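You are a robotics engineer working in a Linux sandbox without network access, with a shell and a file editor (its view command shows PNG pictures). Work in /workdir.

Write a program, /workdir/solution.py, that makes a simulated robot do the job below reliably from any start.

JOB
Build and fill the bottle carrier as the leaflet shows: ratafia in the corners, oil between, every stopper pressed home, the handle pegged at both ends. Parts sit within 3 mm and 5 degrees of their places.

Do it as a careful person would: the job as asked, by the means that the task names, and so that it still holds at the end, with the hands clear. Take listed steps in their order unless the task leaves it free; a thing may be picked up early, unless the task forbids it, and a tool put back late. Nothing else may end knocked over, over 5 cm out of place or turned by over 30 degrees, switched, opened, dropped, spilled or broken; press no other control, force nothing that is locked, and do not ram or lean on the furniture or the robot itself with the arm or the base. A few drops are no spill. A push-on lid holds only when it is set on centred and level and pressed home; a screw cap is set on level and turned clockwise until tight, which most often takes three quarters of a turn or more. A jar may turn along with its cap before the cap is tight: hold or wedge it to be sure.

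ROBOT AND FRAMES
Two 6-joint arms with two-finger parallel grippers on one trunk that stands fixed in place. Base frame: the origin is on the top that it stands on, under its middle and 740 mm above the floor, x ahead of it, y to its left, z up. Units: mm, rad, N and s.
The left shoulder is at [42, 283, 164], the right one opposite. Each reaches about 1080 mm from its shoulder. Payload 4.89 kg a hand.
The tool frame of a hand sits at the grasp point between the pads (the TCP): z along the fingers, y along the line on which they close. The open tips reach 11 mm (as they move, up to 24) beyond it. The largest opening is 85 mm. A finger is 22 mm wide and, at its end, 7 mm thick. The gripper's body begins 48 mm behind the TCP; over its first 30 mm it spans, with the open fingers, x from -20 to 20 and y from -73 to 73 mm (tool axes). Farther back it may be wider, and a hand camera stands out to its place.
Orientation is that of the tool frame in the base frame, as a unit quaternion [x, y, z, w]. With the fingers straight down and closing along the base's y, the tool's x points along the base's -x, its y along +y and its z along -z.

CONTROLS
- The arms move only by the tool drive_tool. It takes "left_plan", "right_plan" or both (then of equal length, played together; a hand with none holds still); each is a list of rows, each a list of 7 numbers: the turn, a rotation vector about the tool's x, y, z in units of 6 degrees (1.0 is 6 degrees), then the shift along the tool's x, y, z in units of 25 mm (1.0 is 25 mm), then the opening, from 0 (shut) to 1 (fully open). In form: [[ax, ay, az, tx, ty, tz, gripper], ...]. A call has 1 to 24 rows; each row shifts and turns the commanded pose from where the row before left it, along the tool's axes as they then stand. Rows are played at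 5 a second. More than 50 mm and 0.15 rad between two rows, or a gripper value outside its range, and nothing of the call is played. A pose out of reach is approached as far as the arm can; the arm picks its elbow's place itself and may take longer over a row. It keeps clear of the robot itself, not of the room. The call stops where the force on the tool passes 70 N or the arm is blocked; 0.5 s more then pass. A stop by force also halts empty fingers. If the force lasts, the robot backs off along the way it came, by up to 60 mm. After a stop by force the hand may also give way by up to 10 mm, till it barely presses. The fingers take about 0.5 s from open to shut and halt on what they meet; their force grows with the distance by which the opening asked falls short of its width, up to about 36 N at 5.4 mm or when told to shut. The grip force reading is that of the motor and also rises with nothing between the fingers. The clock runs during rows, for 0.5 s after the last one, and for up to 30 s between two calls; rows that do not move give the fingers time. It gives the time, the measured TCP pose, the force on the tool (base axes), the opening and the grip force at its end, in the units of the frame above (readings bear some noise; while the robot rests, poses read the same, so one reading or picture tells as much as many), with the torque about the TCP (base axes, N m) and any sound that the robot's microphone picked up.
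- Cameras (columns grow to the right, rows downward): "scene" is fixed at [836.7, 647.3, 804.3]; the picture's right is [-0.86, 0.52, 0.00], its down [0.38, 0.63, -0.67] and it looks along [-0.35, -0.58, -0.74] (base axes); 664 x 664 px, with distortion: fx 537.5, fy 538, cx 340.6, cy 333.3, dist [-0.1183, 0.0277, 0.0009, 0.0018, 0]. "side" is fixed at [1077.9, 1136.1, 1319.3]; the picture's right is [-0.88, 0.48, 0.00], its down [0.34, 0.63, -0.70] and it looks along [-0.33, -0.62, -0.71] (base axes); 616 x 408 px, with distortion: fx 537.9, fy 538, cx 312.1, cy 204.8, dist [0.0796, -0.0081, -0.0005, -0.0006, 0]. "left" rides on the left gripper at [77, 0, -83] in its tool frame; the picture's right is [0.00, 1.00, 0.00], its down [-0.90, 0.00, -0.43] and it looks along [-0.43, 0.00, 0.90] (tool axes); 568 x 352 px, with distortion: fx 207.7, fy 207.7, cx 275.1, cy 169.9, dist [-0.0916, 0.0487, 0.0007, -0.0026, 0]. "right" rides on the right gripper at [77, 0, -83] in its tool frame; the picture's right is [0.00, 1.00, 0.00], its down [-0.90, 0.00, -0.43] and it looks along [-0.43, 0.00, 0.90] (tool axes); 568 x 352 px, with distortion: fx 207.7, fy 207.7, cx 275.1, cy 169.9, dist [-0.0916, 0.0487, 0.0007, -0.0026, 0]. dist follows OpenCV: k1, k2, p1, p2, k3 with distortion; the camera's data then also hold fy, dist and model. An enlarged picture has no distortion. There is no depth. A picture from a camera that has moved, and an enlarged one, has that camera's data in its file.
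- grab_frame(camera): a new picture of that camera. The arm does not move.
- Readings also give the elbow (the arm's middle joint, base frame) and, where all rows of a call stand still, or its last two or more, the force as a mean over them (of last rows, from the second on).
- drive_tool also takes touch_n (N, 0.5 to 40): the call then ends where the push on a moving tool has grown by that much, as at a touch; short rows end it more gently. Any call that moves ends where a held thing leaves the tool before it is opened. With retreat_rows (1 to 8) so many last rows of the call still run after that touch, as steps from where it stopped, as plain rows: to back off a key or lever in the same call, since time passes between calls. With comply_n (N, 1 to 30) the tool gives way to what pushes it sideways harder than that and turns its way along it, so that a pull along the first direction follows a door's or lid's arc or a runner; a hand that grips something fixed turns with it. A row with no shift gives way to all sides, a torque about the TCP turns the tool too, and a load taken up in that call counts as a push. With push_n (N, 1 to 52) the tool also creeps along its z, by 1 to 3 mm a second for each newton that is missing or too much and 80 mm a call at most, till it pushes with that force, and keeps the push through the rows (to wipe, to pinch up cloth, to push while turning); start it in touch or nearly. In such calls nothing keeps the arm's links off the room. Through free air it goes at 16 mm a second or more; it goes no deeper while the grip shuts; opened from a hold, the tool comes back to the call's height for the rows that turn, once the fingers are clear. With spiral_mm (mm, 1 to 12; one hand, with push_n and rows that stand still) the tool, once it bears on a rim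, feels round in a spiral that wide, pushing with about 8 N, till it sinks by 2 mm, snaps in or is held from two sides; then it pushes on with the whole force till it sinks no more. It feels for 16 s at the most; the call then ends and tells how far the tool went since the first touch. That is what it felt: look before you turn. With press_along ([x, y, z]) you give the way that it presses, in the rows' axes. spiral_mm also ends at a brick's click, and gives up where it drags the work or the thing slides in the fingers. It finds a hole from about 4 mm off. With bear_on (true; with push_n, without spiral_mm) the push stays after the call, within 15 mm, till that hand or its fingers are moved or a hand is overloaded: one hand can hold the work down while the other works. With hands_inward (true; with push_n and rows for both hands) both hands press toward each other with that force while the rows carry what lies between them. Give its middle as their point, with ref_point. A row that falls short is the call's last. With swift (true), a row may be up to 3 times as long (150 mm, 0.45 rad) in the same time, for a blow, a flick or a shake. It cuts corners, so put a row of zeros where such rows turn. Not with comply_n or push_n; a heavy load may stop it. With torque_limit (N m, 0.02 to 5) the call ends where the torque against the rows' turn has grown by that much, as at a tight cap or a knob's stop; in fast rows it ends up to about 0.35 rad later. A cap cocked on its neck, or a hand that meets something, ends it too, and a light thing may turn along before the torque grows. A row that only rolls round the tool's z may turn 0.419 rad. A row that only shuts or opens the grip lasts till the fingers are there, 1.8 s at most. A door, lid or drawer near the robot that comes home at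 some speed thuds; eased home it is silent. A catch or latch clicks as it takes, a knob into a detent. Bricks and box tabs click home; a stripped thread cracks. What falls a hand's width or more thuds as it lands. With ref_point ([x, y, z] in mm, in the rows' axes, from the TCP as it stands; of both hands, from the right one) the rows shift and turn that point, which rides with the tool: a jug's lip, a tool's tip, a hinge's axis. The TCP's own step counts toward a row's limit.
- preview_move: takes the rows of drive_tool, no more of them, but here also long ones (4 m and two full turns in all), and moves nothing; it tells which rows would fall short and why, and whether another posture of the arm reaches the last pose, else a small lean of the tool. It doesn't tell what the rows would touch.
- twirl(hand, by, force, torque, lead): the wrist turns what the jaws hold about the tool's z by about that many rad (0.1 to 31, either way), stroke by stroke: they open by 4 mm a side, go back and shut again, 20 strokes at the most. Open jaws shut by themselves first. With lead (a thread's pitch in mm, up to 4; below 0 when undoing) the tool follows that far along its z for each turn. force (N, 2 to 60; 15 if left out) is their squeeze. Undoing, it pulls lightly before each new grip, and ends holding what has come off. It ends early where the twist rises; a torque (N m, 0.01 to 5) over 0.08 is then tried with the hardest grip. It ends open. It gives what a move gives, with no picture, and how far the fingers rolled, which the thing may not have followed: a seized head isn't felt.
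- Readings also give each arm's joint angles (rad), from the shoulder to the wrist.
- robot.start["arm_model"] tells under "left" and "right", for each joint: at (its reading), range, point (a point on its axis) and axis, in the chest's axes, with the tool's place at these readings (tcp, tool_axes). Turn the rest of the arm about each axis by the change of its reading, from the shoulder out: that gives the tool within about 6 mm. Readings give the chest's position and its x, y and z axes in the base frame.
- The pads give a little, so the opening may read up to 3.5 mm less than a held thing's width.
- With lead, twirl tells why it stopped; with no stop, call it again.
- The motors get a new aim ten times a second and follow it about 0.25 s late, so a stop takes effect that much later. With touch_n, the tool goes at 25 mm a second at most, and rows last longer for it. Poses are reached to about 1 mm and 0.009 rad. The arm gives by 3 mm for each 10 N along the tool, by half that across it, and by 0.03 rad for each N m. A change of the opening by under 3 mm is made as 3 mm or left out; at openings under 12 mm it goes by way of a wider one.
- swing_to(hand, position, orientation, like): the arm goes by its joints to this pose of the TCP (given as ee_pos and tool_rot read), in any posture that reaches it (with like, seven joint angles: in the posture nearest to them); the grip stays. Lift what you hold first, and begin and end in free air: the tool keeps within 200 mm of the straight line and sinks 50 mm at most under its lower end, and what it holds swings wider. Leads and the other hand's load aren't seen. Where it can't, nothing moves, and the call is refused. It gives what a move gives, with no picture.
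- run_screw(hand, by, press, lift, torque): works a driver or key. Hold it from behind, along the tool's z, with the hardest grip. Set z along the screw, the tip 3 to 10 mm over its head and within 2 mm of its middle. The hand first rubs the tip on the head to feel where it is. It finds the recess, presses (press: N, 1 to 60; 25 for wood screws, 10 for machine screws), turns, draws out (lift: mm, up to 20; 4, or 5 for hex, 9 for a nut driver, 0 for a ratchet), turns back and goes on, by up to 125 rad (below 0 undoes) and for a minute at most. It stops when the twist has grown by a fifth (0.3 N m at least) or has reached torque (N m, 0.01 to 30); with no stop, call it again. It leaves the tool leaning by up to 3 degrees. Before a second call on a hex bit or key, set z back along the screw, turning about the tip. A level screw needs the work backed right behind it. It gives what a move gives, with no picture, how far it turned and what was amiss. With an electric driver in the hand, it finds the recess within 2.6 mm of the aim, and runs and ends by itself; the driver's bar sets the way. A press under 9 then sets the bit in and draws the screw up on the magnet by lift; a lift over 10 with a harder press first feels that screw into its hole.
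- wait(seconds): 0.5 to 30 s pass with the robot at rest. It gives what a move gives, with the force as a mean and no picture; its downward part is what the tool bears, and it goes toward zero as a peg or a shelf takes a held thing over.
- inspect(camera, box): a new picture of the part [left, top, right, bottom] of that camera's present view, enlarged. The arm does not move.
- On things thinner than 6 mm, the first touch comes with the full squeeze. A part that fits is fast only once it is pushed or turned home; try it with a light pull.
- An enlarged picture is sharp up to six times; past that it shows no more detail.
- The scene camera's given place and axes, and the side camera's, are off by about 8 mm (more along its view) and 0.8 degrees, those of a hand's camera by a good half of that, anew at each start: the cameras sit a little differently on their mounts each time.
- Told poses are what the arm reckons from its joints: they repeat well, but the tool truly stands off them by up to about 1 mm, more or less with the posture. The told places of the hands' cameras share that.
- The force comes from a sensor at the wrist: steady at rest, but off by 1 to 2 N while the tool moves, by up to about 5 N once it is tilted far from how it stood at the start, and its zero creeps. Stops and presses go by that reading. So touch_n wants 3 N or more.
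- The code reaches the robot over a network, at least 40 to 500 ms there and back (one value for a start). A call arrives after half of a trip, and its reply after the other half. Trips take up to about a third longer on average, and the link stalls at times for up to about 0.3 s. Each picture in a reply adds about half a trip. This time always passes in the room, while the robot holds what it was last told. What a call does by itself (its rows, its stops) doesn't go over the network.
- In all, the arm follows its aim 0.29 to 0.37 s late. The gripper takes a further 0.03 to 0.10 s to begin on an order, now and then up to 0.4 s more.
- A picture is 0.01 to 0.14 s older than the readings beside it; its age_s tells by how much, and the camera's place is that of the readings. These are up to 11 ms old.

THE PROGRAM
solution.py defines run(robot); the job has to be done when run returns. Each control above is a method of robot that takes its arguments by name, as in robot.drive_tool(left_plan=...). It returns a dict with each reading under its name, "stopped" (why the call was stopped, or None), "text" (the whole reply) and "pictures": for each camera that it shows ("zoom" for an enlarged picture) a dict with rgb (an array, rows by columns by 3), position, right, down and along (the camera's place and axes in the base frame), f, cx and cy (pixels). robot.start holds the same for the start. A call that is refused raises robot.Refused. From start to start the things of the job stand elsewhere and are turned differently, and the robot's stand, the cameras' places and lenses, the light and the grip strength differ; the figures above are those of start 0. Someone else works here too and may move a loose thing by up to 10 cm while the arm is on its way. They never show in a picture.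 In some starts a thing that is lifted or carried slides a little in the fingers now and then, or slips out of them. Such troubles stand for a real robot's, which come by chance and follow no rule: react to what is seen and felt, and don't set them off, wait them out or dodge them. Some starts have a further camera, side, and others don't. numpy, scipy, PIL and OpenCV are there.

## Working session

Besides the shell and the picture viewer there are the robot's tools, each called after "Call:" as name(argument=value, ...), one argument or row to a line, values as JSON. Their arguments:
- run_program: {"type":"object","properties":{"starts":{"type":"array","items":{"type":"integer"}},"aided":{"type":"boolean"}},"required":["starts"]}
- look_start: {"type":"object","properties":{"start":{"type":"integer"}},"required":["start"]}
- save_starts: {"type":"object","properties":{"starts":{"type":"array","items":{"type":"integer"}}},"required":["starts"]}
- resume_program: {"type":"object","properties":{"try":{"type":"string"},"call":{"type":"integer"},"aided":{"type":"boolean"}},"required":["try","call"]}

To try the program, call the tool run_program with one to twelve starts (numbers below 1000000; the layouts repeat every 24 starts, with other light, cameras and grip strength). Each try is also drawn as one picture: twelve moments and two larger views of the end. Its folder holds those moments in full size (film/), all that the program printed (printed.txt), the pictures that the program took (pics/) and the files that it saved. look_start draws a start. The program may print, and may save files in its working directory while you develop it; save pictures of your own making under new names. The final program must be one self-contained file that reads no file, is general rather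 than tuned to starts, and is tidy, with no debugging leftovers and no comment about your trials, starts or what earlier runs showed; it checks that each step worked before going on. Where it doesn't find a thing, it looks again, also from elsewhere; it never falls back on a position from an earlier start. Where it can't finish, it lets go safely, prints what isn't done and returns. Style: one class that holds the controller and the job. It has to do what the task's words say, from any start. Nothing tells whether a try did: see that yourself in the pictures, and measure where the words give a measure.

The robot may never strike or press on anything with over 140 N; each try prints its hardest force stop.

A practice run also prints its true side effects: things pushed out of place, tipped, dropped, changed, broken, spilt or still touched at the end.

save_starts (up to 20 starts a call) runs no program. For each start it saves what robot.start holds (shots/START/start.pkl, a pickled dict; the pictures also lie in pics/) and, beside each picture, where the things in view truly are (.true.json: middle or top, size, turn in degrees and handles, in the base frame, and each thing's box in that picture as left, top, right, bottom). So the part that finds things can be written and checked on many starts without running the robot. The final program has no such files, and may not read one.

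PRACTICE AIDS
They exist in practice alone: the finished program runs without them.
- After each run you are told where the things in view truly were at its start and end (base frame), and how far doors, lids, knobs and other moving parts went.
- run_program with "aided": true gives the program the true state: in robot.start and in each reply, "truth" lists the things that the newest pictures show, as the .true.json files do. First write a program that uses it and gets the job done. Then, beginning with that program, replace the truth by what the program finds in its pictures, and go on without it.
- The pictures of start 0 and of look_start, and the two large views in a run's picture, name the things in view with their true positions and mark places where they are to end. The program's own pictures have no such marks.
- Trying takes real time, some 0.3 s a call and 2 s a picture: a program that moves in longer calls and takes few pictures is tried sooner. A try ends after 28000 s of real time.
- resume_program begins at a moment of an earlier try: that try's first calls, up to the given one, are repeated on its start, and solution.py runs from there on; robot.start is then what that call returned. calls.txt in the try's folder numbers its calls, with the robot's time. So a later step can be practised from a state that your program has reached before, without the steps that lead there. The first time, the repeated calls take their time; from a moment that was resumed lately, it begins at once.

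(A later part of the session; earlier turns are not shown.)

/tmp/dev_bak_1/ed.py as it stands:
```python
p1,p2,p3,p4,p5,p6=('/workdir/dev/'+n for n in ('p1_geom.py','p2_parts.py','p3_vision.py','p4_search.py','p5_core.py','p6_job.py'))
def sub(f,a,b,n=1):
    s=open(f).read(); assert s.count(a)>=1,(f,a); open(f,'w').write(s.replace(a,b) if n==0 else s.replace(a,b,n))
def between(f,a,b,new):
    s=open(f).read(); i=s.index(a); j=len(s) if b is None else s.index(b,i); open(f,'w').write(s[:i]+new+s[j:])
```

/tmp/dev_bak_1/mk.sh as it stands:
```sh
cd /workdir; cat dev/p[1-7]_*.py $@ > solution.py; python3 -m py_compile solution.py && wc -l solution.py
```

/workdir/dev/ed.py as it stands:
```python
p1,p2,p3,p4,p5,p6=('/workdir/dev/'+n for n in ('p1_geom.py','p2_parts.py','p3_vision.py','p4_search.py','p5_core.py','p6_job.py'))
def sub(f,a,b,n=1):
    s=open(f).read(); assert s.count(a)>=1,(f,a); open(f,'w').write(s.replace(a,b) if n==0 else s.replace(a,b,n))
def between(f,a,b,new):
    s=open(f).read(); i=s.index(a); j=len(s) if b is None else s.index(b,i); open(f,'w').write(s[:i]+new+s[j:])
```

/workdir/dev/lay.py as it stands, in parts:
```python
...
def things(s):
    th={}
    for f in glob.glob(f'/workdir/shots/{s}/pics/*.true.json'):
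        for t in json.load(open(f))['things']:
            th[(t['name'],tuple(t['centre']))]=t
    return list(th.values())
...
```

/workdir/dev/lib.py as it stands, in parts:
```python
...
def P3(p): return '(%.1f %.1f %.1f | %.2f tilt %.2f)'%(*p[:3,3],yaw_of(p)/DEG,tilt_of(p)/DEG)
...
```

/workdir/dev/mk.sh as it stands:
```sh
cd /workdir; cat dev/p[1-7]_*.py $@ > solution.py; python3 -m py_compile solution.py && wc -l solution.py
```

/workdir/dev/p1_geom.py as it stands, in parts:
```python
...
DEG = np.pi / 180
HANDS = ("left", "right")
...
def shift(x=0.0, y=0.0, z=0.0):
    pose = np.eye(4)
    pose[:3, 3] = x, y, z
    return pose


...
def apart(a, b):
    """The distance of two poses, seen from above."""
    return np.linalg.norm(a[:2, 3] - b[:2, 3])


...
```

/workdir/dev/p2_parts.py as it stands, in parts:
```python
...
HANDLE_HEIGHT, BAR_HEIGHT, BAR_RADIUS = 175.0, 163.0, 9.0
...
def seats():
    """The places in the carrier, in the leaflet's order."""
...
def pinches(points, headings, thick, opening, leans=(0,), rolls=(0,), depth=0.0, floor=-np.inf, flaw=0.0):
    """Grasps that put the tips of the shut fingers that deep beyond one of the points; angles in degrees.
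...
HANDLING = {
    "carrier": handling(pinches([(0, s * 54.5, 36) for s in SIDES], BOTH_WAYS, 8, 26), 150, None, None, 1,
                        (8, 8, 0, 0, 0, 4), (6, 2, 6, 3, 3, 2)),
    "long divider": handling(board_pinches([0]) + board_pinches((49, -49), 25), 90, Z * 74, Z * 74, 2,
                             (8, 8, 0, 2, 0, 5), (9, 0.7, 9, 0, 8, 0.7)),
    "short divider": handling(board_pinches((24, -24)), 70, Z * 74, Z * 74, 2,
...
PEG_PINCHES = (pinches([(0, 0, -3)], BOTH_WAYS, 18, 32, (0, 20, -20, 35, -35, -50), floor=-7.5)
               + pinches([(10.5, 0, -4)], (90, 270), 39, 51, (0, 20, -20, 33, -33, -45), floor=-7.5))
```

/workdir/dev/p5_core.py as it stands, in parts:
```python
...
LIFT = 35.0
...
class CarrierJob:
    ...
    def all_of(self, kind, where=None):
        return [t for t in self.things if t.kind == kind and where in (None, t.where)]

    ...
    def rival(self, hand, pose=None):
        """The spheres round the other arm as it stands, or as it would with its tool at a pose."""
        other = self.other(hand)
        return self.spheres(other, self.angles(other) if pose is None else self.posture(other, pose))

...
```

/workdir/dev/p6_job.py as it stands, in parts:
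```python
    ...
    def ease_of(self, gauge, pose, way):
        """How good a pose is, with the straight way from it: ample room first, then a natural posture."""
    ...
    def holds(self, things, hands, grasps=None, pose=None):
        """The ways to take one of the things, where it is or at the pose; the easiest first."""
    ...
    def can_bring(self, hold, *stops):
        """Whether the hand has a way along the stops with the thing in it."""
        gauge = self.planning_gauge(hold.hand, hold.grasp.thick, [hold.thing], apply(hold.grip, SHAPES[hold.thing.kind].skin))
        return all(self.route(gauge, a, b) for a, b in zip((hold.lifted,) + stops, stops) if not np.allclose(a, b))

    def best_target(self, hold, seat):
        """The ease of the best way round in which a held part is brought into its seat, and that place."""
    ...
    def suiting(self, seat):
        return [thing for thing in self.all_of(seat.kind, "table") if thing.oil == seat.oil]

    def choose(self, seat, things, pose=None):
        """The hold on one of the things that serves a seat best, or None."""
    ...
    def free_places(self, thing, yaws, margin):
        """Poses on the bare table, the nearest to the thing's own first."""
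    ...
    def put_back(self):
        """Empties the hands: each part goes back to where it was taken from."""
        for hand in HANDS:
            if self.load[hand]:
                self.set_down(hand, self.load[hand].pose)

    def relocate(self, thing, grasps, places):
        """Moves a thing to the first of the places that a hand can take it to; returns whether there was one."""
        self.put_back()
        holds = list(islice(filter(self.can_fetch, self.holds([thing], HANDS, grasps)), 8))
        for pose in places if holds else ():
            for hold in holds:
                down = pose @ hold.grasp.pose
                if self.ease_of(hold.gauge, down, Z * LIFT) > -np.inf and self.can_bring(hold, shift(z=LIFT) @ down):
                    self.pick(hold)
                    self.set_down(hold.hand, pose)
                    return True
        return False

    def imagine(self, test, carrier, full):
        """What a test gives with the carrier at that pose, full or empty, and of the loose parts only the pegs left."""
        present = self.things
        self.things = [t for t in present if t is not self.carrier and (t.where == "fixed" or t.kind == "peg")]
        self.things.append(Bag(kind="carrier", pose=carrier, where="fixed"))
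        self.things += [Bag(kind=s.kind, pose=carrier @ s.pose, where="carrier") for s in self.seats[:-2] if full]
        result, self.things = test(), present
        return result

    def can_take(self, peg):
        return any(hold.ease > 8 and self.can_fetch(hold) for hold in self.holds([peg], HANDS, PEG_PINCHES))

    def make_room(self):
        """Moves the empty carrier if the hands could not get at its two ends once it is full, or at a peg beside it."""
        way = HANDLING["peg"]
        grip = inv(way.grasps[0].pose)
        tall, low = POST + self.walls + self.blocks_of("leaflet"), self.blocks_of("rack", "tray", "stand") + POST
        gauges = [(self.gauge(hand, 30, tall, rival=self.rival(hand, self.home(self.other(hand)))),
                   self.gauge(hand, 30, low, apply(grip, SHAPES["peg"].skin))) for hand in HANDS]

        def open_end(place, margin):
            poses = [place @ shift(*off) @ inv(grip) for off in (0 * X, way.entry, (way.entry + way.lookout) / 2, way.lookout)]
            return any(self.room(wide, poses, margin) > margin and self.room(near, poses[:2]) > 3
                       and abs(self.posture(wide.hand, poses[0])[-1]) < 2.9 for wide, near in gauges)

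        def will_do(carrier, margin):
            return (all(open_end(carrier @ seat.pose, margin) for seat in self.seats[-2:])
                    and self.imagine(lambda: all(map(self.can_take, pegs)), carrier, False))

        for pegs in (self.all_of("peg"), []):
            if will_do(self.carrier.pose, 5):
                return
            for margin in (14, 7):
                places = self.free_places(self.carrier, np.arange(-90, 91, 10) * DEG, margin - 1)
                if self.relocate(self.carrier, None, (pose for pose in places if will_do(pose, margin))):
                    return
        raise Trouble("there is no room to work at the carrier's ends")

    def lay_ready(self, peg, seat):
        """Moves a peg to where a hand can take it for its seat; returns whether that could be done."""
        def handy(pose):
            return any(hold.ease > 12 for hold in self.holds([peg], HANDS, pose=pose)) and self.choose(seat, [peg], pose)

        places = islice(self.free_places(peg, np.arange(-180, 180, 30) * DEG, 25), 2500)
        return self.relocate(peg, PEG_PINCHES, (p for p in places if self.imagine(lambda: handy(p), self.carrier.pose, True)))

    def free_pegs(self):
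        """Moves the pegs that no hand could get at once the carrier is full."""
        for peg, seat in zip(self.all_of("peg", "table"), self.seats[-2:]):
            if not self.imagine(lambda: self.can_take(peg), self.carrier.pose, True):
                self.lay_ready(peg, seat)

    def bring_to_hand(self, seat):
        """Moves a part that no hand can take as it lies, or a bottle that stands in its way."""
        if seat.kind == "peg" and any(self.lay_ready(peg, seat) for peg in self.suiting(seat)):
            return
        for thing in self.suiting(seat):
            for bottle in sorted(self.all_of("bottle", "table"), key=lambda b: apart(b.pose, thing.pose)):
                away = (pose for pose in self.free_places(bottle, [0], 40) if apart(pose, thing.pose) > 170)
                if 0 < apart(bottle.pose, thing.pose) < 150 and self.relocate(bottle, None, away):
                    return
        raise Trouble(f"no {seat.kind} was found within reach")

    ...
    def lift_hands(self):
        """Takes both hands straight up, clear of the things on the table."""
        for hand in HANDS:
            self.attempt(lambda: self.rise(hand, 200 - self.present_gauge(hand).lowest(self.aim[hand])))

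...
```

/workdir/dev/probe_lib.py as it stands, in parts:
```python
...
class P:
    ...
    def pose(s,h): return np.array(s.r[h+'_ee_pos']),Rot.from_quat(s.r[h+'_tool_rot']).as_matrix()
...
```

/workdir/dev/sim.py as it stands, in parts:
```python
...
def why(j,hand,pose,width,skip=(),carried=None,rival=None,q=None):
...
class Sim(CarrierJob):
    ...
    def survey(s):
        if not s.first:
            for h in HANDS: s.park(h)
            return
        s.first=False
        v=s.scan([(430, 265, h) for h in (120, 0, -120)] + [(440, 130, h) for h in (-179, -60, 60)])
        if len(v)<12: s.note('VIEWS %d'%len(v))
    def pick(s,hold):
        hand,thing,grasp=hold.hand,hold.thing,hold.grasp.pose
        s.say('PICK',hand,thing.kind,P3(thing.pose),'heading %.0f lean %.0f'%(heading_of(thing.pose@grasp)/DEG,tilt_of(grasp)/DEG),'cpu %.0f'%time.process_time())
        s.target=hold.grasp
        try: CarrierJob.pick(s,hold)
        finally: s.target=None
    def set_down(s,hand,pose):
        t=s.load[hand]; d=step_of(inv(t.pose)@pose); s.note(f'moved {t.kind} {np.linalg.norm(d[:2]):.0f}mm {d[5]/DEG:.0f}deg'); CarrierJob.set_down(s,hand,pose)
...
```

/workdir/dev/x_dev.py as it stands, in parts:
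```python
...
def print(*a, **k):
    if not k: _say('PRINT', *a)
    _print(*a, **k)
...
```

```bash
cd /workdir && cat > /tmp/a6.py <<'E'
exec(open('/workdir/dev/sim.py').read())
j=Sim(0); j.lift_hands(); j.survey(); j.make_room()
handle=j.all_of('handle')[0]; seat=j.seats[15]
present=j.things
j.things=[t for t in present if t.where=='fixed' or t.kind in('peg','handle')]+[Bag(kind=s.kind,pose=j.carrier.pose@s.pose,where='carrier') for s in j.seats[:15]]
print(P3(j.carrier.pose))
for head in (0,180):
  for roll in (-55,-42,-30,-22,0,22,42):
    for lean in (-45,-33,-18,0,18,33,45):
        g=pinches([(0,0,BAR_HEIGHT)],[head],18,50,[lean],[roll],15)[0]
        H=j.holds([handle],['left'],[g])
        if H:
            h=H[0]; out=[]
            for spin in HANDLING['handle'].turns:
                p=j.carrier.pose@seat.pose@spin@g.pose
                out.append(why(j,'left',p,26,[handle],rival=j.rival('left'))+' / '+why(j,'left',shift(z=68)@p,26,[handle],rival=j.rival('left')))
            print(head,roll,lean,'ease %.0f'%h.ease,'target %.0f'%j.best_target(h,seat)[0],out)
E
export OMP_NUM_THREADS=1 OPENBLAS_NUM_THREADS=1; python3 /tmp/a6.py
```

```text
(436.6 11.0 0.0 | 120.04 tilt 0.00)
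0 -55 0 ease 16 target -inf ['q0.29/0.46/2.1 leaflet h197 a-22 c99; rival -75 / q0.29/0.41/2.1 leaflet h231 a-17 c99; rival -75', 'q0.95/0.33/-0.2 walls h389 a-14 c99; rival -53 / q0.95/0.23/-0.2 walls h389 a-14 c99; rival -67']
0 -55 18 ease 22 target -inf ['q0.38/0.63/2.1 leaflet h200 a-28 c99; rival -53 / q0.38/0.59/2.1 leaflet h234 a-23 c99; rival -65', 'q0.92/0.33/-0.6 walls h397 a-10 c99; leaflet h104 a-24 c99; rival -53 / q0.92/0.19/-0.6 walls h397 a-10 c99; rival -67']
0 -42 0 ease 10 target -inf ['q0.34/0.36/2.3 leaflet h194 a-6 c99; rival -79 / q0.34/0.32/2.3 leaflet h228 a-1 c99; rival -76', 'q0.88/0.26/-0.2 walls h404 a-7 c99; rival -62 / q0.88/0.18/-0.2 walls h405 a-7 c99; rival -71']
0 -42 18 ease 11 target -inf ['q0.42/0.53/2.3 leaflet h196 a-12 c99; rival -64 / q0.42/0.50/2.3 leaflet h230 a-8 c99; rival -63', 'q0.84/0.21/-0.5 walls h407 a-2 c99; rival -60 / q0.84/0.08/-0.5 walls h407 a-2 c99; rival -70']
0 42 33 ease -4 target -inf ['q0.88/0.54/-2.9 walls h457 a-6 c99; cork h5 a108 c99; rival -83 / q0.88/0.49/-2.9 walls h458 a-6 c99; rival -106', 'q0.19/0.14/-0.7 leaflet h186 a-0 c99; cork h5 a108 c99; rival -45 / q0.19/0.04/-0.7 rival -57']
0 42 45 ease 0 target -inf ['q0.86/0.68/-2.7 walls h476 a-4 c99; cork h5 a106 c99; rival -88 / q0.86/0.64/-2.7 walls h477 a-4 c99; rival -106', 'q0.15/0.13/-0.5 leaflet h161 a-5 c99; cork h5 a106 c99; rival -35 / q0.15/-0.01/-0.5 rival -54']
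180 -55 -45 ease 8 target -inf ['q0.89/0.72/0.7 walls h430 a-8 c99; cork h3 a70 c99; rival -76 / q0.89/0.68/0.7 walls h431 a-8 c99; rival -112', 'q0.11/0.18/2.6 leaflet h199 a-15 c99; cork h3 a70 c99; rival -52 / q0.11/0.04/2.6 leaflet h233 a-1 c99; rival -59']
180 -55 -33 ease 10 target -inf ['q0.92/0.59/0.5 walls h412 a-11 c99; rival -67 / q0.92/0.53/0.5 walls h412 a-11 c99; rival -111', 'q0.15/0.20/2.3 leaflet h197 a-13 c99; rival -68 / q0.15/0.11/2.3 leaflet h231 a-3 c99; rival -62']
180 -55 -18 ease 0 target -inf ['q0.95/0.44/0.3 walls h396 a-13 c99; rival -53 / q0.95/0.37/0.3 walls h396 a-13 c99; rival -80', 'q0.21/0.30/2.2 leaflet h196 a-17 c99; rival -53 / q0.21/0.23/2.2 leaflet h230 a-9 c99; rival -64']
180 -42 -45 ease -1 target -inf ['q0.86/0.68/0.4 walls h449 a-4 c99; cork h5 a106 c99; rival -88 / q0.86/0.64/0.4 walls h452 a-4 c99; rival -105', 'q0.15/0.13/2.6 leaflet h195 a-5 c99; cork h5 a106 c99; rival -54 / q0.15/-0.01/2.6 rival -54']
180 -42 -33 ease -6 target -inf ['q0.88/0.54/0.3 walls h430 a-6 c99; cork h5 a108 c99; rival -83 / q0.88/0.49/0.3 walls h433 a-6 c99; rival -106', 'q0.19/0.14/2.5 leaflet h194 a-0 c99; cork h5 a108 c99; rival -72 / q0.19/0.04/2.5 rival -59']
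180 42 -18 ease -1 target -inf ['q0.42/0.53/-0.9 leaflet h196 a-12 c99; rival -64 / q0.42/0.50/-0.9 leaflet h230 a-8 c99; rival -63', 'q0.84/0.21/2.6 walls h410 a-2 c99; rival -60 / q0.84/0.09/2.6 walls h410 a-2 c99; rival -70']
```

```bash
cd /workdir && cat > /tmp/e3.py <<'E'
exec(open('/workdir/dev/ed.py').read())
between(p6,"    def imagine(","    def can_take(",'''    def imagine(self, test, carrier, filled):
        """What a test gives with the carrier at that pose, so many seats filled, and of the loose parts only the pegs left."""
        present = self.things
        self.things = [t for t in present if t is not self.carrier and (t.where == "fixed" or t.kind == "peg")]
        self.things.append(Bag(kind="carrier", pose=carrier, where="fixed"))
        self.things += [Bag(kind=s.kind, pose=carrier @ s.pose, where="carrier") for s in self.seats[:filled]]
        result, self.things = test(), present
        return result

''')
sub(p6,"pegs)), carrier, False))","pegs)), carrier, 0))")
between(p6,"    def lay_ready(","    def free_pegs(",'''    def lay_ready(self, thing, seat):
        """Moves a peg or the handle to where a hand can take it for its seat; returns whether that could be done."""
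        def handy(pose):
            return any(hold.ease > 12 for hold in self.holds([thing], HANDS, pose=pose)) and self.choose(seat, [thing], pose)

        grasps, filled = (PEG_PINCHES, -2) if thing.kind == "peg" else (None, -3)
        places = islice(self.free_places(thing, np.arange(-180, 180, 30) * DEG, 25), 2500)
        return self.relocate(thing, grasps, places, lambda pose: self.imagine(lambda: handy(pose), self.carrier.pose, filled))

''')
sub(p6,"self.can_take(peg), self.carrier.pose, True)","self.can_take(peg), self.carrier.pose, -2)")
sub(p6,'''if seat.kind == "peg" and any(self.lay_ready(peg, seat) for peg in self.suiting(seat)):''','''if seat.kind in ("peg", "handle") and any(self.lay_ready(thing, seat) for thing in self.suiting(seat)):''')
between(p6,"    def relocate(","    def imagine(",'''    def relocate(self, thing, grasps, places, suits):
        """Moves a thing to the first place that suits and that a hand can take it to; returns whether there was one."""
        self.put_back()
        holds = list(islice(filter(self.can_fetch, self.holds([thing], HANDS, grasps)), 8))
        for pose in places if holds else ():
            able = (hold for hold in holds if self.ease_of(hold.gauge, pose @ hold.grasp.pose, Z * LIFT) > -np.inf)
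            first = next(able, None)
            for hold in [first, *able] if first and suits(pose) else ():
                if self.can_bring(hold, shift(z=LIFT) @ pose @ hold.grasp.pose):
                    self.pick(hold)
                    self.set_down(hold.hand, pose)
                    return True
        return False

''')
sub(p6,"if self.relocate(self.carrier, None, (pose for pose in places if will_do(pose, margin))):","if self.relocate(self.carrier, None, places, lambda pose: will_do(pose, margin)):")
sub(p6,'''                away = (pose for pose in self.free_places(bottle, [0], 40) if apart(pose, thing.pose) > 170)
                if 0 < apart(bottle.pose, thing.pose) < 150 and self.relocate(bottle, None, away):
''','''                places, far = self.free_places(bottle, [0], 40), lambda pose: apart(pose, thing.pose) > 170
                if 0 < apart(bottle.pose, thing.pose) < 150 and self.relocate(bottle, None, places, far):
''')
E
cat /tmp/off1.txt; python3 /tmp/e3.py;  export OMP_NUM_THREADS=1 OPENBLAS_NUM_THREADS=1; timeout 560 python3 dev/sim.py v 0 | tail -12
```

```text
0 FAIL no handle was found within reach in fill/take_for/bring_to_hand seat 15 least 2 rows 2178 cpu 82 ['moved carrier 28mm 40deg']
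== 0 leaflet (278.2 88.0 0.0 | 6.84 tilt 0.00) carrier (436.6 11.0 0.0 | 120.04 tilt 0.00)
   left handle (410.8 441.7 12.0 | 1.78 tilt 0.00) holds 5 targets [-inf, -inf, -inf] ['q-0.45/-0.34/-0.4 leaflet h228 a-42 c99', 'q-0.45/-0.37/-0.4 leaflet h244 a-41 c99']
   right handle (410.8 441.7 12.0 | 1.78 tilt 0.00) holds 0 targets [] ['no IK', 'no IK']
1 ok least 5 rows 2847 cpu 112 ['moved carrier 120mm 30deg', 'moved bottle 89mm 0deg', 'moved peg 161mm -150deg']
2 ok least 6 rows 2755 cpu 134 ['moved carrier 28mm 20deg', 'moved peg 28mm 0deg']
15 ok least 17 rows 2961 cpu 173 ['moved carrier 20mm 0deg', 'moved peg 220mm 30deg', 'moved peg 45mm 120deg']
10 ok least 11 rows 2724 cpu 96 ['moved peg 0mm -60deg']
8 ok least 8 rows 2650 cpu 109 ['moved carrier 0mm -20deg', 'moved peg 156mm -150deg']
3 ok least 12 rows 2725 cpu 81 ['moved peg 0mm 30deg']
4 ok least 5 rows 2591 cpu 83 []
    PICK left cork (365.8 267.3 6.0 | 0.00 tilt 0.00) heading -0 lean 0 cpu 71
    PICK left cork (414.1 270.0 6.0 | 0.00 tilt 0.00) heading 20 lean 22 cpu 76
    PICK left cork (362.7 315.0 6.0 | 0.00 tilt 0.00) heading 60 lean 22 cpu 80
    PICK left cork (410.9 318.3 6.0 | 0.00 tilt 0.00) heading 60 lean 22 cpu 84
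    PICK left handle (410.8 441.7 12.0 | 1.78 tilt 0.00) heading 2 lean 45 cpu 93
    NOTE moved handle 82mm 0deg
    PICK left handle (390.8 361.7 0.0 | 1.78 tilt 0.00) heading 2 lean 22 cpu 96
    PICK right peg (561.4 125.7 9.0 | -75.90 tilt 0.00) heading 14 lean 0 cpu 179
    NOTE moved peg 221mm 120deg
    PICK left peg (581.4 -94.3 9.0 | 44.10 tilt 0.00) heading 44 lean 24 cpu 183
    PICK right peg (639.3 16.5 9.0 | 89.41 tilt 0.00) heading 89 lean 24 cpu 187
0 ok least 2 rows 2796 cpu 189 ['moved carrier 28mm 40deg', 'moved handle 82mm 0deg', 'moved peg 221mm 120deg']
```

```bash
sleep 570; cat /tmp/off1.txt | tail -n +12
```

```text
5 ok least 10 rows 2600 cpu 79 ['moved peg 0mm 60deg']
6 ok least 9 rows 2594 cpu 77 ['moved peg 40mm -0deg']
9 ok least 5 rows 2613 cpu 76 []
7 ok least 9 rows 2494 cpu 85 ['moved carrier 0mm -10deg']
11 ok least 9 rows 2656 cpu 92 ['moved peg 0mm -60deg']
12 ok least 6 rows 2635 cpu 96 ['moved peg 0mm 30deg']
13 ok least 7 rows 2578 cpu 134 ['moved peg 0mm -60deg']
14 ok least 9 rows 2687 cpu 134 ['moved peg 20mm -30deg']
16 ok least 6 rows 2589 cpu 138 ['moved peg 20mm -30deg', 'moved peg 28mm -0deg']
17 ok least 11 rows 2696 cpu 159 ['moved carrier 28mm -10deg', 'moved peg 0mm -30deg']
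18 ok least 3 rows 2823 cpu 164 ['moved peg 0mm 30deg', 'moved peg 28mm -0deg']
19 ok least 3 rows 2662 cpu 136 ['moved carrier 40mm 10deg']
```

```bash
sleep 200; cat /tmp/off1.txt | tail -n +20; pgrep -f t4.py; cd /workdir; sh dev/mk.sh dev/x_dev.py
```

```text
16 ok least 6 rows 2589 cpu 138 ['moved peg 20mm -30deg', 'moved peg 28mm -0deg']
17 ok least 11 rows 2696 cpu 159 ['moved carrier 28mm -10deg', 'moved peg 0mm -30deg']
18 ok least 3 rows 2823 cpu 164 ['moved peg 0mm 30deg', 'moved peg 28mm -0deg']
19 ok least 3 rows 2662 cpu 136 ['moved carrier 40mm 10deg']
20 ok least 1 rows 2843 cpu 135 ['moved carrier 0mm 20deg', 'moved peg 60mm 60deg', 'moved peg 0mm -30deg']
21 ok least 2 rows 2651 cpu 133 ['moved peg 0mm -30deg']
7036
7038
7039
7040
1884 solution.py
```

Call:
run_program(
  starts=[72,73,87,27,28,29],
)

```text
start 72: the program ran to its end; ended at 864 s after 293 calls; force stops 0; side effects: none; picture: runs/036_start72/film.png
truly, at the start (base frame, mm): wooden bottle carrier middle [457.0, 30.0, 29.0], turned 80.0 degrees; long divider middle [364.0, -179.0, 37.0], turned 71.0 degrees; short divider middle [448.0, -209.0, 37.0], turned 71.0 degrees; short divider middle [406.0, -194.0, 37.0], turned 71.0 degrees; small ratafia bottle middle [586.0, -118.0, 63.0], turned 41.0 degrees; small oil bottle middle [594.0, -231.0, 63.0], turned 72.0 degrees; small ratafia bottle middle [538.0, -306.0, 63.0], turned 177.0 degrees; small ratafia bottle middle [525.0, 221.0, 63.0], turned 115.0 degrees; small oil bottle middle [497.0, 336.0, 63.0], turned -22.0 degrees; small ratafia bottle middle [600.0, 235.0, 63.0], turned 90.0 degrees; carrier handle middle [412.0, 441.0, 100.0], turned -178.0 degrees; handle peg middle [640.0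, 25.0, 9.0], turned -91.0 degrees; handle peg middle [565.0, 114.0, 9.0], turned 103.0 degrees; cork stopper middle [418.0, 221.0, 21.0], turned 94.0 degrees; cork stopper middle [415.0, 269.0, 21.0], turned 94.0 degrees; cork stopper middle [412.0, 317.0, 21.0], turned 94.0 degrees
truly, at the end (base frame, mm): wooden bottle carrier middle [457.0, -10.0, 29.0], turned 120.0 degrees; long divider middle [457.0, -10.0, 31.0], turned 120.0 degrees; short divider middle [412.0, -347.0, 3.0], turned 59.0 degrees; short divider middle [444.0, 13.0, 31.0], turned 29.0 degrees; small ratafia bottle middle [586.0, -118.0, 63.0], turned 41.0 degrees; small oil bottle middle [594.0, -231.0, 63.0], turned 72.0 degrees; small ratafia bottle middle [538.0, -306.0, 63.0], turned 177.0 degrees; small ratafia bottle middle [525.0, 221.0, 63.0], turned 115.0 degrees; small oil bottle middle [497.0, 336.0, 63.0], turned -22.0 degrees; small ratafia bottle middle [600.0, 235.0, 63.0], turned 90.0 degrees; carrier handle middle [412.0, 441.0, 100.0], turned -178.0 degrees; handle peg middle [640.0, 25.0, 9.0], turned -91.0 degrees; handle peg middle [565.0, 114.0, 9.0], turned 103.0 degrees; cork stopper middle [418.0, 221.0, 21.0], turned 94.0 degrees; cork stopper middle [415.0, 269.0, 21.0], turned 94.0 degrees; cork stopper middle [412.0, 317.0, 21.0], turned 94.0 degrees
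Trouble: the short divider slipped out of the fingers
Trouble: no short divider was found within reach
Trouble: no short divider was found within reach
Trouble: no short divider was found within reach
Trouble: no short divider was found within reach
Not done: short divider not in place; bottle not in place; bottle not in place; bottle not in place; bottle not in place; bottle not in place; bottle not in place; cork not in place; cork not in place; cork not in place; cork not in place; cork not in place; cork not in place; handle not in place; peg not in place; peg not in place

start 73: the program ran to its end; ended at 1396 s after 534 calls; force stops 0; side effects: none; picture: runs/036_start73/film.png
truly, at the start (base frame, mm): wooden bottle carrier middle [416.0, -69.0, 29.0], turned 6.0 degrees; long divider middle [384.0, -306.0, 37.0], turned 73.0 degrees; short divider middle [469.0, -332.0, 37.0], turned 73.0 degrees; short divider middle [427.0, -319.0, 37.0], turned 73.0 degrees; small ratafia bottle middle [419.0, -180.0, 63.0], turned 90.0 degrees; small oil bottle middle [542.0, -290.0, 63.0], turned 114.0 degrees; small ratafia bottle middle [541.0, -382.0, 63.0], turned -135.0 degrees; small ratafia bottle middle [527.0, 74.0, 63.0], turned 106.0 degrees; small oil bottle middle [554.0, 233.0, 63.0], turned 118.0 degrees; small ratafia bottle middle [627.0, 144.0, 63.0], turned 111.0 degrees; carrier handle middle [474.0, 356.0, 100.0], turned -173.0 degrees; handle peg middle [665.0, -59.0, 9.0], turned -60.0 degrees; handle peg middle [612.0, 78.0, 9.0], turned 55.0 degrees; cork stopper middle [457.0, 73.0, 21.0], turned 101.0 degrees; cork stopper middle [447.0, 120.0, 21.0], turned 101.0 degrees; cork stopper middle [438.0, 167.0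, 21.0], turned 101.0 degrees
truly, at the end (base frame, mm): wooden bottle carrier middle [532.0, -68.0, 29.0], turned 35.0 degrees; long divider middle [532.0, -68.0, 31.0], turned -145.0 degrees; short divider middle [510.0, -83.0, 31.0], turned 125.0 degrees; short divider middle [554.0, -53.0, 31.0], turned 125.0 degrees; small ratafia bottle middle [560.0, -16.0, 69.0], turned 96.0 degrees; small oil bottle middle [548.0, -89.0, 69.0], turned 120.0 degrees; small ratafia bottle middle [503.0, -121.0, 69.0], turned -160.0 degrees; small ratafia bottle middle [474.0, -76.0, 69.0], turned 142.0 degrees; small oil bottle middle [517.0, -47.0, 69.0], turned 93.0 degrees; small ratafia bottle middle [591.0, -58.0, 69.0], turned 53.0 degrees; carrier handle middle [533.0, -68.0, 100.0], turned -145.0 degrees; handle peg middle [451.0, -125.0, 35.0], turned -145.0 degrees; handle peg middle [615.0, -10.0, 35.0], turned 35.0 degrees; cork stopper middle [474.0, -76.0, 132.0], turned 16.0 degrees; cork stopper middle [560.0, -16.0, 132.0], turned 136.0 degrees; cork stopper middle [517.0, -47.0, 132.0], turned 136.0 degrees
The carrier is built and filled.

start 87: the program ran to its end; ended at 1176 s after 431 calls; force stops 0; side effects: none; picture: runs/036_start87/film.png
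truly, at the start (base frame, mm): wooden bottle carrier middle [190.0, 0.0, 29.0], turned -90.0 degrees; long divider middle [331.0, 218.0, 37.0], turned -72.0 degrees; short divider middle [245.0, 191.0, 37.0], turned -72.0 degrees; short divider middle [288.0, 205.0, 37.0], turned -72.0 degrees; small ratafia bottle middle [62.0, 181.0, 63.0], turned -112.0 degrees; small oil bottle middle [141.0, 147.0, 63.0], turned -22.0 degrees; small ratafia bottle middle [167.0, 336.0, 63.0], turned -52.0 degrees; small ratafia bottle middle [168.0, -140.0, 63.0], turned -97.0 degrees; small oil bottle middle [142.0, -238.0, 63.0], turned -36.0 degrees; small ratafia bottle middle [21.0, -182.0, 63.0], turned -86.0 degrees; carrier handle middle [277.0, -398.0, 100.0], turned -16.0 degrees; handle peg middle [71.0, 58.0, 9.0], turned -55.0 degrees; handle peg middle [91.0, -111.0, 9.0], turned -119.0 degrees; cork stopper middle [315.0, -149.0, 21.0], turned -112.0 degrees; cork stopper middle [297.0, -194.0, 21.0], turned -112.0 degrees; cork stopper middle [279.0, -238.0, 21.0], turned -112.0 degrees
truly, at the end (base frame, mm): wooden bottle carrier middle [215.0, -1.0, 29.0], turned -90.0 degrees; long divider middle [215.0, -1.0, 31.0], turned -90.0 degrees; short divider middle [215.0, -27.0, 31.0], turned -1.0 degrees; short divider middle [215.0, 26.0, 31.0], turned 0.0 degrees; small ratafia bottle middle [62.0, 181.0, 63.0], turned -112.0 degrees; small oil bottle middle [241.0, -1.0, 69.0], turned 7.0 degrees; small ratafia bottle middle [187.0, -54.0, 69.0], turned -56.0 degrees; small ratafia bottle middle [189.0, 53.0, 69.0], turned -68.0 degrees; small oil bottle middle [189.0, 0.0, 69.0], turned 54.0 degrees; small ratafia bottle middle [241.0, 53.0, 69.0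], turned -56.0 degrees; carrier handle middle [277.0, -398.0, 100.0], turned -16.0 degrees; handle peg middle [91.0, -111.0, 9.0], turned -119.0 degrees; cork stopper middle [315.0, -149.0, 21.0], turned -112.0 degrees; cork stopper middle [297.0, -194.0, 21.0], turned -112.0 degrees; cork stopper middle [279.0, -238.0, 21.0], turned -112.0 degrees; cork stopper middle [360.0, -167.0, 21.0], turned -112.0 degrees
Trouble: no bottle was found within reach
Trouble: no bottle was found within reach
Trouble: no bottle was found within reach
Trouble: no bottle was found within reach
Not done: bottle not in place; cork not in place; cork not in place; cork not in place; cork not in place; cork not in place; cork not in place; handle not in place; peg not in place; peg not in place

start 27: the program ran to its end; ended at 1538 s after 560 calls; force stops 0; side effects: none; picture: runs/036_start27/film.png
truly, at the start (base frame, mm): wooden bottle carrier middle [438.0, 37.0, 29.0], turned 92.0 degrees; long divider middle [365.0, -185.0, 37.0], turned 83.0 degrees; short divider middle [454.0, -196.0, 37.0], turned 83.0 degrees; short divider middle [410.0, -191.0, 37.0], turned 83.0 degrees; small ratafia bottle middle [584.0, -93.0, 63.0], turned -86.0 degrees; small oil bottle middle [519.0, -201.0, 63.0], turned 101.0 degrees; small ratafia bottle middle [532.0, -291.0, 63.0], turned 94.0 degrees; small ratafia bottle middle [498.0, 220.0, 63.0], turned 105.0 degrees; small oil bottle middle [480.0, 348.0, 63.0], turned 89.0 degrees; small ratafia bottle middle [611.0, 245.0, 63.0], turned 83.0 degrees; carrier handle middle [464.0, 475.0, 100.0], turned 178.0 degrees; handle peg middle [615.0, 45.0, 9.0], turned -90.0 degrees; handle peg middle [559.0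, 111.0, 9.0], turned -84.0 degrees; cork stopper middle [368.0, 191.0, 21.0], turned 75.0 degrees; cork stopper middle [381.0, 237.0, 21.0], turned 75.0 degrees; cork stopper middle [393.0, 284.0, 21.0], turned 75.0 degrees
truly, at the end (base frame, mm): wooden bottle carrier middle [439.0, 37.0, 29.0], turned 93.0 degrees; long divider middle [439.0, 37.0, 31.0], turned 93.0 degrees; short divider middle [440.0, 10.0, 31.0], turned -177.0 degrees; short divider middle [437.0, 63.0, 31.0], turned 3.0 degrees; small ratafia bottle middle [468.0, -16.0, 69.0], turned -113.0 degrees; small oil bottle middle [465.0, 39.0, 69.0], turned 134.0 degrees; small ratafia bottle middle [464.0, 91.0, 69.0], turned -173.0 degrees; small ratafia bottle middle [415.0, -17.0, 69.0], turned 49.0 degrees; small oil bottle middle [413.0, 35.0, 69.0], turned 62.0 degrees; small ratafia bottle middle [411.0, 88.0, 69.0], turned 26.0 degrees; carrier handle middle [439.0, 36.0, 100.0], turned 93.0 degrees; handle peg middle [434.0, 137.0, 35.0], turned 93.0 degrees; handle peg middle [443.0, -62.0, 35.0], turned -87.0 degrees; cork stopper middle [468.0, -16.0, 132.0], turned 78.0 degrees; cork stopper middle [415.0, -17.0, 132.0], turned -42.0 degrees; cork stopper middle [413.0, 35.0, 132.0], turned 138.0 degrees
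Trouble: the fingers did not close on the peg
The carrier is built and filled.

start 28: the program ran to its end; ended at 1159 s after 479 calls; force stops 0; side effects: none; picture: runs/036_start28/film.png
truly, at the start (base frame, mm): wooden bottle carrier middle [435.0, -54.0, 29.0], turned 67.0 degrees; long divider middle [309.0, -321.0, 37.0], turned 116.0 degrees; short divider middle [390.0, -282.0, 37.0], turned 116.0 degrees; short divider middle [350.0, -302.0, 37.0], turned 116.0 degrees; small ratafia bottle middle [568.0, -223.0, 63.0], turned 97.0 degrees; small oil bottle middle [603.0, -295.0, 63.0], turned 52.0 degrees; small ratafia bottle middle [556.0, -406.0, 63.0], turned 77.0 degrees; small ratafia bottle middle [503.0, 125.0, 63.0], turned 126.0 degrees; small oil bottle middle [533.0, 245.0, 63.0], turned 113.0 degrees; small ratafia bottle middle [598.0, 119.0, 63.0], turned 35.0 degrees; carrier handle middle [420.0, 365.0, 100.0], turned 177.0 degrees; handle peg middle [589.0, -133.0, 9.0], turned 46.0 degrees; handle peg middle [580.0, 28.0, 9.0], turned 73.0 degrees; cork stopper middle [426.0, 149.0, 21.0], turned 87.0 degrees; cork stopper middle [428.0, 197.0, 21.0], turned 87.0 degrees; cork stopper middle [430.0, 245.0, 21.0], turned 87.0 degrees
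truly, at the end (base frame, mm): wooden bottle carrier middle [435.0, -55.0, 29.0], turned 67.0 degrees; long divider middle [435.0, -55.0, 31.0], turned -113.0 degrees; short divider middle [445.0, -31.0, 31.0], turned 157.0 degrees; short divider middle [424.0, -80.0, 31.0], turned 158.0 degrees; small ratafia bottle middle [431.0, 4.0, 69.0], turned 134.0 degrees; small oil bottle middle [410.0, -45.0, 69.0], turned 89.0 degrees; small ratafia bottle middle [390.0, -94.0, 69.0], turned 113.0 degrees; small ratafia bottle middle [439.0, -116.0, 69.0], turned 99.0 degrees; small oil bottle middle [459.0, -65.0, 69.0], turned 60.0 degrees; small ratafia bottle middle [479.0, -16.0, 69.0], turned 43.0 degrees; carrier handle middle [435.0, -55.0, 100.0], turned 67.0 degrees; handle peg middle [397.0, -147.0, 35.0], turned -113.0 degrees; handle peg middle [474.0, 38.0, 35.0], turned 68.0 degrees; cork stopper middle [479.0, -16.0, 132.0], turned 125.0 degrees; cork stopper middle [431.0, 4.0, 132.0], turned -26.0 degrees; cork stopper middle [410.0, -45.0, 132.0], turned -26.0 degrees
The carrier is built and filled.

start 29: the program ran to its end; ended at 1385 s after 532 calls; force stops 0; side effects: none; picture: runs/036_start29/film.png
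truly, at the start (base frame, mm): wooden bottle carrier middle [466.0, -29.0, 29.0], turned 92.0 degrees; long divider middle [364.0, -240.0, 37.0], turned 91.0 degrees; short divider middle [454.0, -239.0, 37.0], turned 91.0 degrees; short divider middle [409.0, -239.0, 37.0], turned 91.0 degrees; small ratafia bottle middle [599.0, -197.0, 63.0], turned 90.0 degrees; small oil bottle middle [518.0, -236.0, 63.0], turned 138.0 degrees; small ratafia bottle middle [608.0, -404.0, 63.0], turned 49.0 degrees; small ratafia bottle middle [654.0, 1.0, 63.0], turned -142.0 degrees; small oil bottle middle [501.0, 216.0, 63.0], turned 111.0 degrees; small ratafia bottle middle [613.0, 175.0, 63.0], turned 101.0 degrees; carrier handle middle [501.0, 368.0, 100.0], turned 161.0 degrees; handle peg middle [609.0, -90.0, 9.0], turned 12.0 degrees; handle peg middle [587.0, 54.0, 9.0], turned 91.0 degrees; cork stopper middle [417.0, 163.0, 21.0], turned 95.0 degrees; cork stopper middle [413.0, 211.0, 21.0], turned 95.0 degrees; cork stopper middle [409.0, 259.0, 21.0], turned 95.0 degrees
truly, at the end (base frame, mm): wooden bottle carrier middle [466.0, -30.0, 29.0], turned 92.0 degrees; long divider middle [466.0, -30.0, 31.0], turned 92.0 degrees; short divider middle [467.0, -56.0, 31.0], turned -177.0 degrees; short divider middle [465.0, -3.0, 31.0], turned 3.0 degrees; small ratafia bottle middle [490.0, 24.0, 69.0], turned 92.0 degrees; small oil bottle middle [439.0, -31.0, 69.0], turned 174.0 degrees; small ratafia bottle middle [495.0, -82.0, 69.0], turned 111.0 degrees; small ratafia bottle middle [443.0, -84.0, 69.0], turned -110.0 degrees; small oil bottle middle [493.0, -29.0, 69.0], turned 82.0 degrees; small ratafia bottle middle [437.0, 22.0, 69.0], turned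 45.0 degrees; carrier handle middle [466.0, -30.0, 100.0], turned 93.0 degrees; handle peg middle [470.0, -129.0, 35.0], turned -88.0 degrees; handle peg middle [462.0, 71.0, 35.0], turned 92.0 degrees; cork stopper middle [443.0, -84.0, 132.0], turned 67.0 degrees; cork stopper middle [437.0, 22.0, 132.0], turned 37.0 degrees; cork stopper middle [439.0, -31.0, 132.0], turned 97.0 degrees
The carrier is built and filled.
```

```bash
cd /workdir; grep -n "PRINT\|PICK\|SETDOWN\|STOCK" runs/036_start72/log.txt | cut -c1-200 | head -20; awk '$2 ~ /^#(1[01][0-9]|12[0-9]|13[0-2])$/' runs/036_start72/log.txt | cut -c1-260; grep -n "PRINT\|PICK\|SETDOWN" runs/036_start87/log.txt | cut -c1-200; ls runs/036_start72/film; cat /tmp/off1.txt | tail -3
```

```text
14:  66.0 #33 STOCK True leafle(276.5 87.6 0.0|6.9 t0.0) carrie(456.6 29.6 0.0|79.8 t0.0) handle(411.8 441.0 12.0|1.7 t0.0) long d(363.3 -179.1 12.0|70.6 t0.0) short (405.7 -194.0 12.0|70.6 t0.0) shor
16:  66.0 #33 PICK right carrier (456.6 29.6 0.0|79.8 t0.0) heading 80 tilt 0 cpu 41
24: 111.2 #40 SETDOWN right (456.6 -10.4 0.0|119.8 t0.0)
30: 126.2 #47 PICK right long divider (363.3 -179.1 12.0|70.6 t0.0) heading 71 tilt 0 cpu 44
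54: 178.4 #72 PICK right short divider (448.2 -208.8 12.0|70.7 t0.0) heading 71 tilt 0 cpu 52
62: 204.5 #82 PRINT Trouble: the short divider slipped out of the fingers
76: 272.1 #110 STOCK False leafle(276.1 88.1 0.0|6.9 t0.0) carrie(455.9 -9.8 0.0|119.8 t0.0) handle(411.9 440.9 12.0|1.8 t0.0) short (405.7 -193.8 12.0|70.6 t0.0) cork(417.7 221.3 6.0|0.0 t0.0) cork(4
86: 340.8 #130 STOCK False leafle(276.2 88.1 0.0|6.9 t0.0) carrie(456.1 -10.0 0.0|119.8 t0.0) handle(412.0 440.9 12.0|1.8 t0.0) short (405.7 -193.8 12.0|70.7 t0.0) cork(417.7 221.4 6.0|0.0 t0.0) cork(
89: 340.8 #130 PICK right short divider (405.7 -193.8 12.0|70.7 t0.0) heading 71 tilt 0 cpu 102
113: 410.6 #152 PRINT Trouble: no short divider was found within reach
127: 482.4 #181 STOCK False leafle(276.6 88.3 0.0|6.9 t0.0) carrie(456.5 -10.0 0.0|119.6 t0.0) handle(411.9 440.9 12.0|1.7 t0.0) cork(417.8 221.3 6.0|0.0 t0.0) cork(414.7 269.4 6.0|0.0 t0.0) cork(411.
137: 552.1 #201 STOCK False leafle(277.1 84.2 0.0|7.0 t0.0) carrie(456.5 -10.2 0.0|119.6 t0.0) handle(411.8 440.9 12.0|1.7 t0.0) cork(417.8 221.3 6.0|0.0 t0.0) cork(414.8 269.5 6.0|0.0 t0.0) cork(366.
140: 552.1 #201 PRINT Trouble: no short divider was found within reach
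155: 635.2 #227 STOCK False leafle(276.5 88.3 0.0|6.9 t0.0) carrie(456.4 -10.1 0.0|119.6 t0.0) handle(411.9 440.8 12.0|1.7 t0.0) cork(417.6 221.2 6.0|0.0 t0.0) cork(414.8 269.7 6.0|0.0 t0.0) cork(411.
165: 704.5 #247 STOCK False leafle(276.5 88.3 0.0|6.9 t0.0) carrie(456.5 -10.1 0.0|119.6 t0.0) handle(411.9 440.8 12.0|1.7 t0.0) cork(417.7 221.3 6.0|0.0 t0.0) cork(414.9 269.6 6.0|0.0 t0.0) cork(411.
168: 704.5 #247 PRINT Trouble: no short divider was found within reach
183: 792.3 #273 STOCK False leafle(276.3 88.6 0.0|6.9 t0.0) carrie(456.4 -10.1 0.0|119.6 t0.0) handle(411.8 440.8 12.0|1.7 t0.0) cork(417.7 221.4 6.0|0.0 t0.0) cork(414.8 269.5 6.0|0.0 t0.0) cork(369.
193: 863.5 #293 STOCK False leafle(276.9 84.1 0.0|7.0 t0.0) carrie(456.4 -10.1 0.0|119.6 t0.0) handle(411.8 440.8 12.0|1.7 t0.0) cork(417.7 221.4 6.0|0.0 t0.0) cork(414.8 269.5 6.0|0.0 t0.0) cork(411.
196: 863.5 #293 PRINT Trouble: no short divider was found within reach
199: 863.5 #293 PRINT Not done: short divider not in place; bottle not in place; bottle not in place; bottle not in place; bottle not in place; bottle not in place; bottle not in place; cork not in pl
 250.6 #100   drive right {} w 85.0 -> 85.1 (429.9 -264.8 429.0|179.9 t0.0) F [-0.1 -0.6 0.7]  
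 255.5 #102   drive right {} w 85.0 -> 85.1 (429.8 -264.7 429.3|-60.1 t0.1) F [0.1 -0.9 0.2]  
 258.9 #104   drive right {} w 85.0 -> 85.1 (440.2 -129.6 429.0|-1.1 t0.4) F [0.1 -0.9 0.5]  
 263.8 #106   drive right {} w 85.0 -> 85.1 (440.3 -129.8 428.8|-119.7 t0.1) F [0.0 -0.8 0.5]  
 268.7 #108   drive right {} w 85.0 -> 85.1 (440.3 -129.9 429.1|119.8 t0.3) F [-0.2 -1.3 0.3]  
 272.1 #110 STOCK False leafle(276.1 88.1 0.0|6.9 t0.0) carrie(455.9 -9.8 0.0|119.8 t0.0) handle(411.9 440.9 12.0|1.8 t0.0) short (405.7 -193.8 12.0|70.6 t0.0) cork(417.7 221.3 6.0|0.0 t0.0) cork(414.8 269.6 6.0|0.0 t0.0) cork(411.7 317.3 6.0|0.0 t0.0) cork(36
 295.6 #111   drive left {} w 85.0 -> 85.1 (525.3 109.6 431.4|-90.2 t0.3) F [-0.8 0.2 -0.4]  
 300.4 #113   drive left {} w 85.0 -> 85.1 (525.2 109.6 431.3|149.9 t0.4) F [-0.7 0.7 -0.4]  
 305.3 #115   drive left {} w 85.0 -> 85.1 (525.3 109.3 431.1|30.1 t0.2) F [-0.7 0.7 -0.2]  
 315.1 #118   drive right {} w 85.0 -> 85.1 (526.1 -110.2 429.2|90.0 t0.1) F [-0.4 -0.8 0.6]  
 319.9 #120   drive right {} w 85.0 -> 85.1 (525.8 -110.2 428.9|-150.2 t0.2) F [-0.9 -0.2 0.6]  
 324.8 #122   drive right {} w 85.0 -> 85.1 (525.8 -110.0 429.4|-29.8 t0.1) F [-0.1 -0.8 0.9]  
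 327.4 #124   drive right {} w 85.0 -> 85.1 (526.0 -259.7 429.9|-10.1 t0.2) F [0.2 0.0 0.8]  
 332.3 #126   drive right {} w 85.0 -> 85.1 (525.9 -259.9 429.7|-129.8 t0.2) F [0.2 -0.2 0.8]  
 337.2 #128   drive right {} w 85.0 -> 85.1 (525.9 -259.9 429.2|110.0 t0.1) F [0.4 -0.9 0.5]  
 340.8 #130 STOCK False leafle(276.2 88.1 0.0|6.9 t0.0) carrie(456.1 -10.0 0.0|119.8 t0.0) handle(412.0 440.9 12.0|1.8 t0.0) short (405.7 -193.8 12.0|70.7 t0.0) cork(417.7 221.4 6.0|0.0 t0.0) cork(414.7 269.6 6.0|0.0 t0.0) cork(411.7 317.3 6.0|0.0 t0.0) cork(3
 340.8 #130 CHECK
 340.8 #130 CHECK
 340.8 #130 PICK right short divider (405.7 -193.8 12.0|70.7 t0.0) heading 71 tilt 0 cpu 102
 369.0 #131   drive right {} w 22 -> 21.8 (410.3 -256.4 509.7|179.9 t0.1) F [0.2 -1.0 0.2]  
29: 157.8 #59 PICK right carrier (189.9 -0.2 0.0|90.0 t0.0) heading 90 tilt 0 cpu 66
37: 205.4 #67 SETDOWN right (209.9 -0.2 0.0|90.0 t0.0)
43: 218.3 #73 PICK left long divider (330.7 217.2 12.0|107.8 t0.0) heading -72 tilt 0 cpu 69
67: 278.1 #98 PICK left short divider (287.8 203.8 12.0|107.8 t0.0) heading -72 tilt 0 cpu 76
91: 341.5 #127 PICK left short divider (245.1 190.2 12.0|107.6 t0.0) heading -72 tilt 0 cpu 83
117: 420.4 #154 PICK right bottle (141.9 -238.2 0.0|0.0 t0.0) heading -30 tilt 0 cpu 93
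137: 475.6 #176 PICK left bottle (140.6 145.9 0.0|0.0 t0.0) heading -60 tilt 0 cpu 99
157: 531.6 #200 PICK right bottle (167.4 -138.8 0.0|0.0 t0.0) heading 30 tilt 0 cpu 107
177: 593.4 #227 PICK right bottle (20.2 -182.2 0.0|0.0 t0.0) heading 60 tilt 0 cpu 113
197: 643.9 #250 PICK left bottle (166.4 336.2 0.0|0.0 t0.0) heading -60 tilt 25 cpu 118
217: 699.5 #273 PRINT Trouble: no bottle was found within reach
246: 847.6 #327 PRINT Trouble: no bottle was found within reach
276:1010.2 #379 PRINT Trouble: no bottle was found within reach
306:1176.1 #431 PRINT Trouble: no bottle was found within reach
309:1176.1 #431 PRINT Not done: bottle not in place; cork not in place; cork not in place; cork not in place; cork not in place; cork not in place; cork not in place; handle not in place; peg not in p
00_0s.png
01_26s.png
02_58s.png
03_111s.png
04_144s.png
05_185s.png
06_246s.png
07_332s.png
08_435s.png
09_578s.png
10_735s.png
11_864s.png
21 ok least 2 rows 2651 cpu 133 ['moved peg 0mm -30deg']
23 ok least 3 rows 2634 cpu 131 ['moved peg 45mm 90deg']
22 ok least 5 rows 2765 cpu 155 ['moved peg 0mm 30deg', 'moved peg 20mm 0deg']
```

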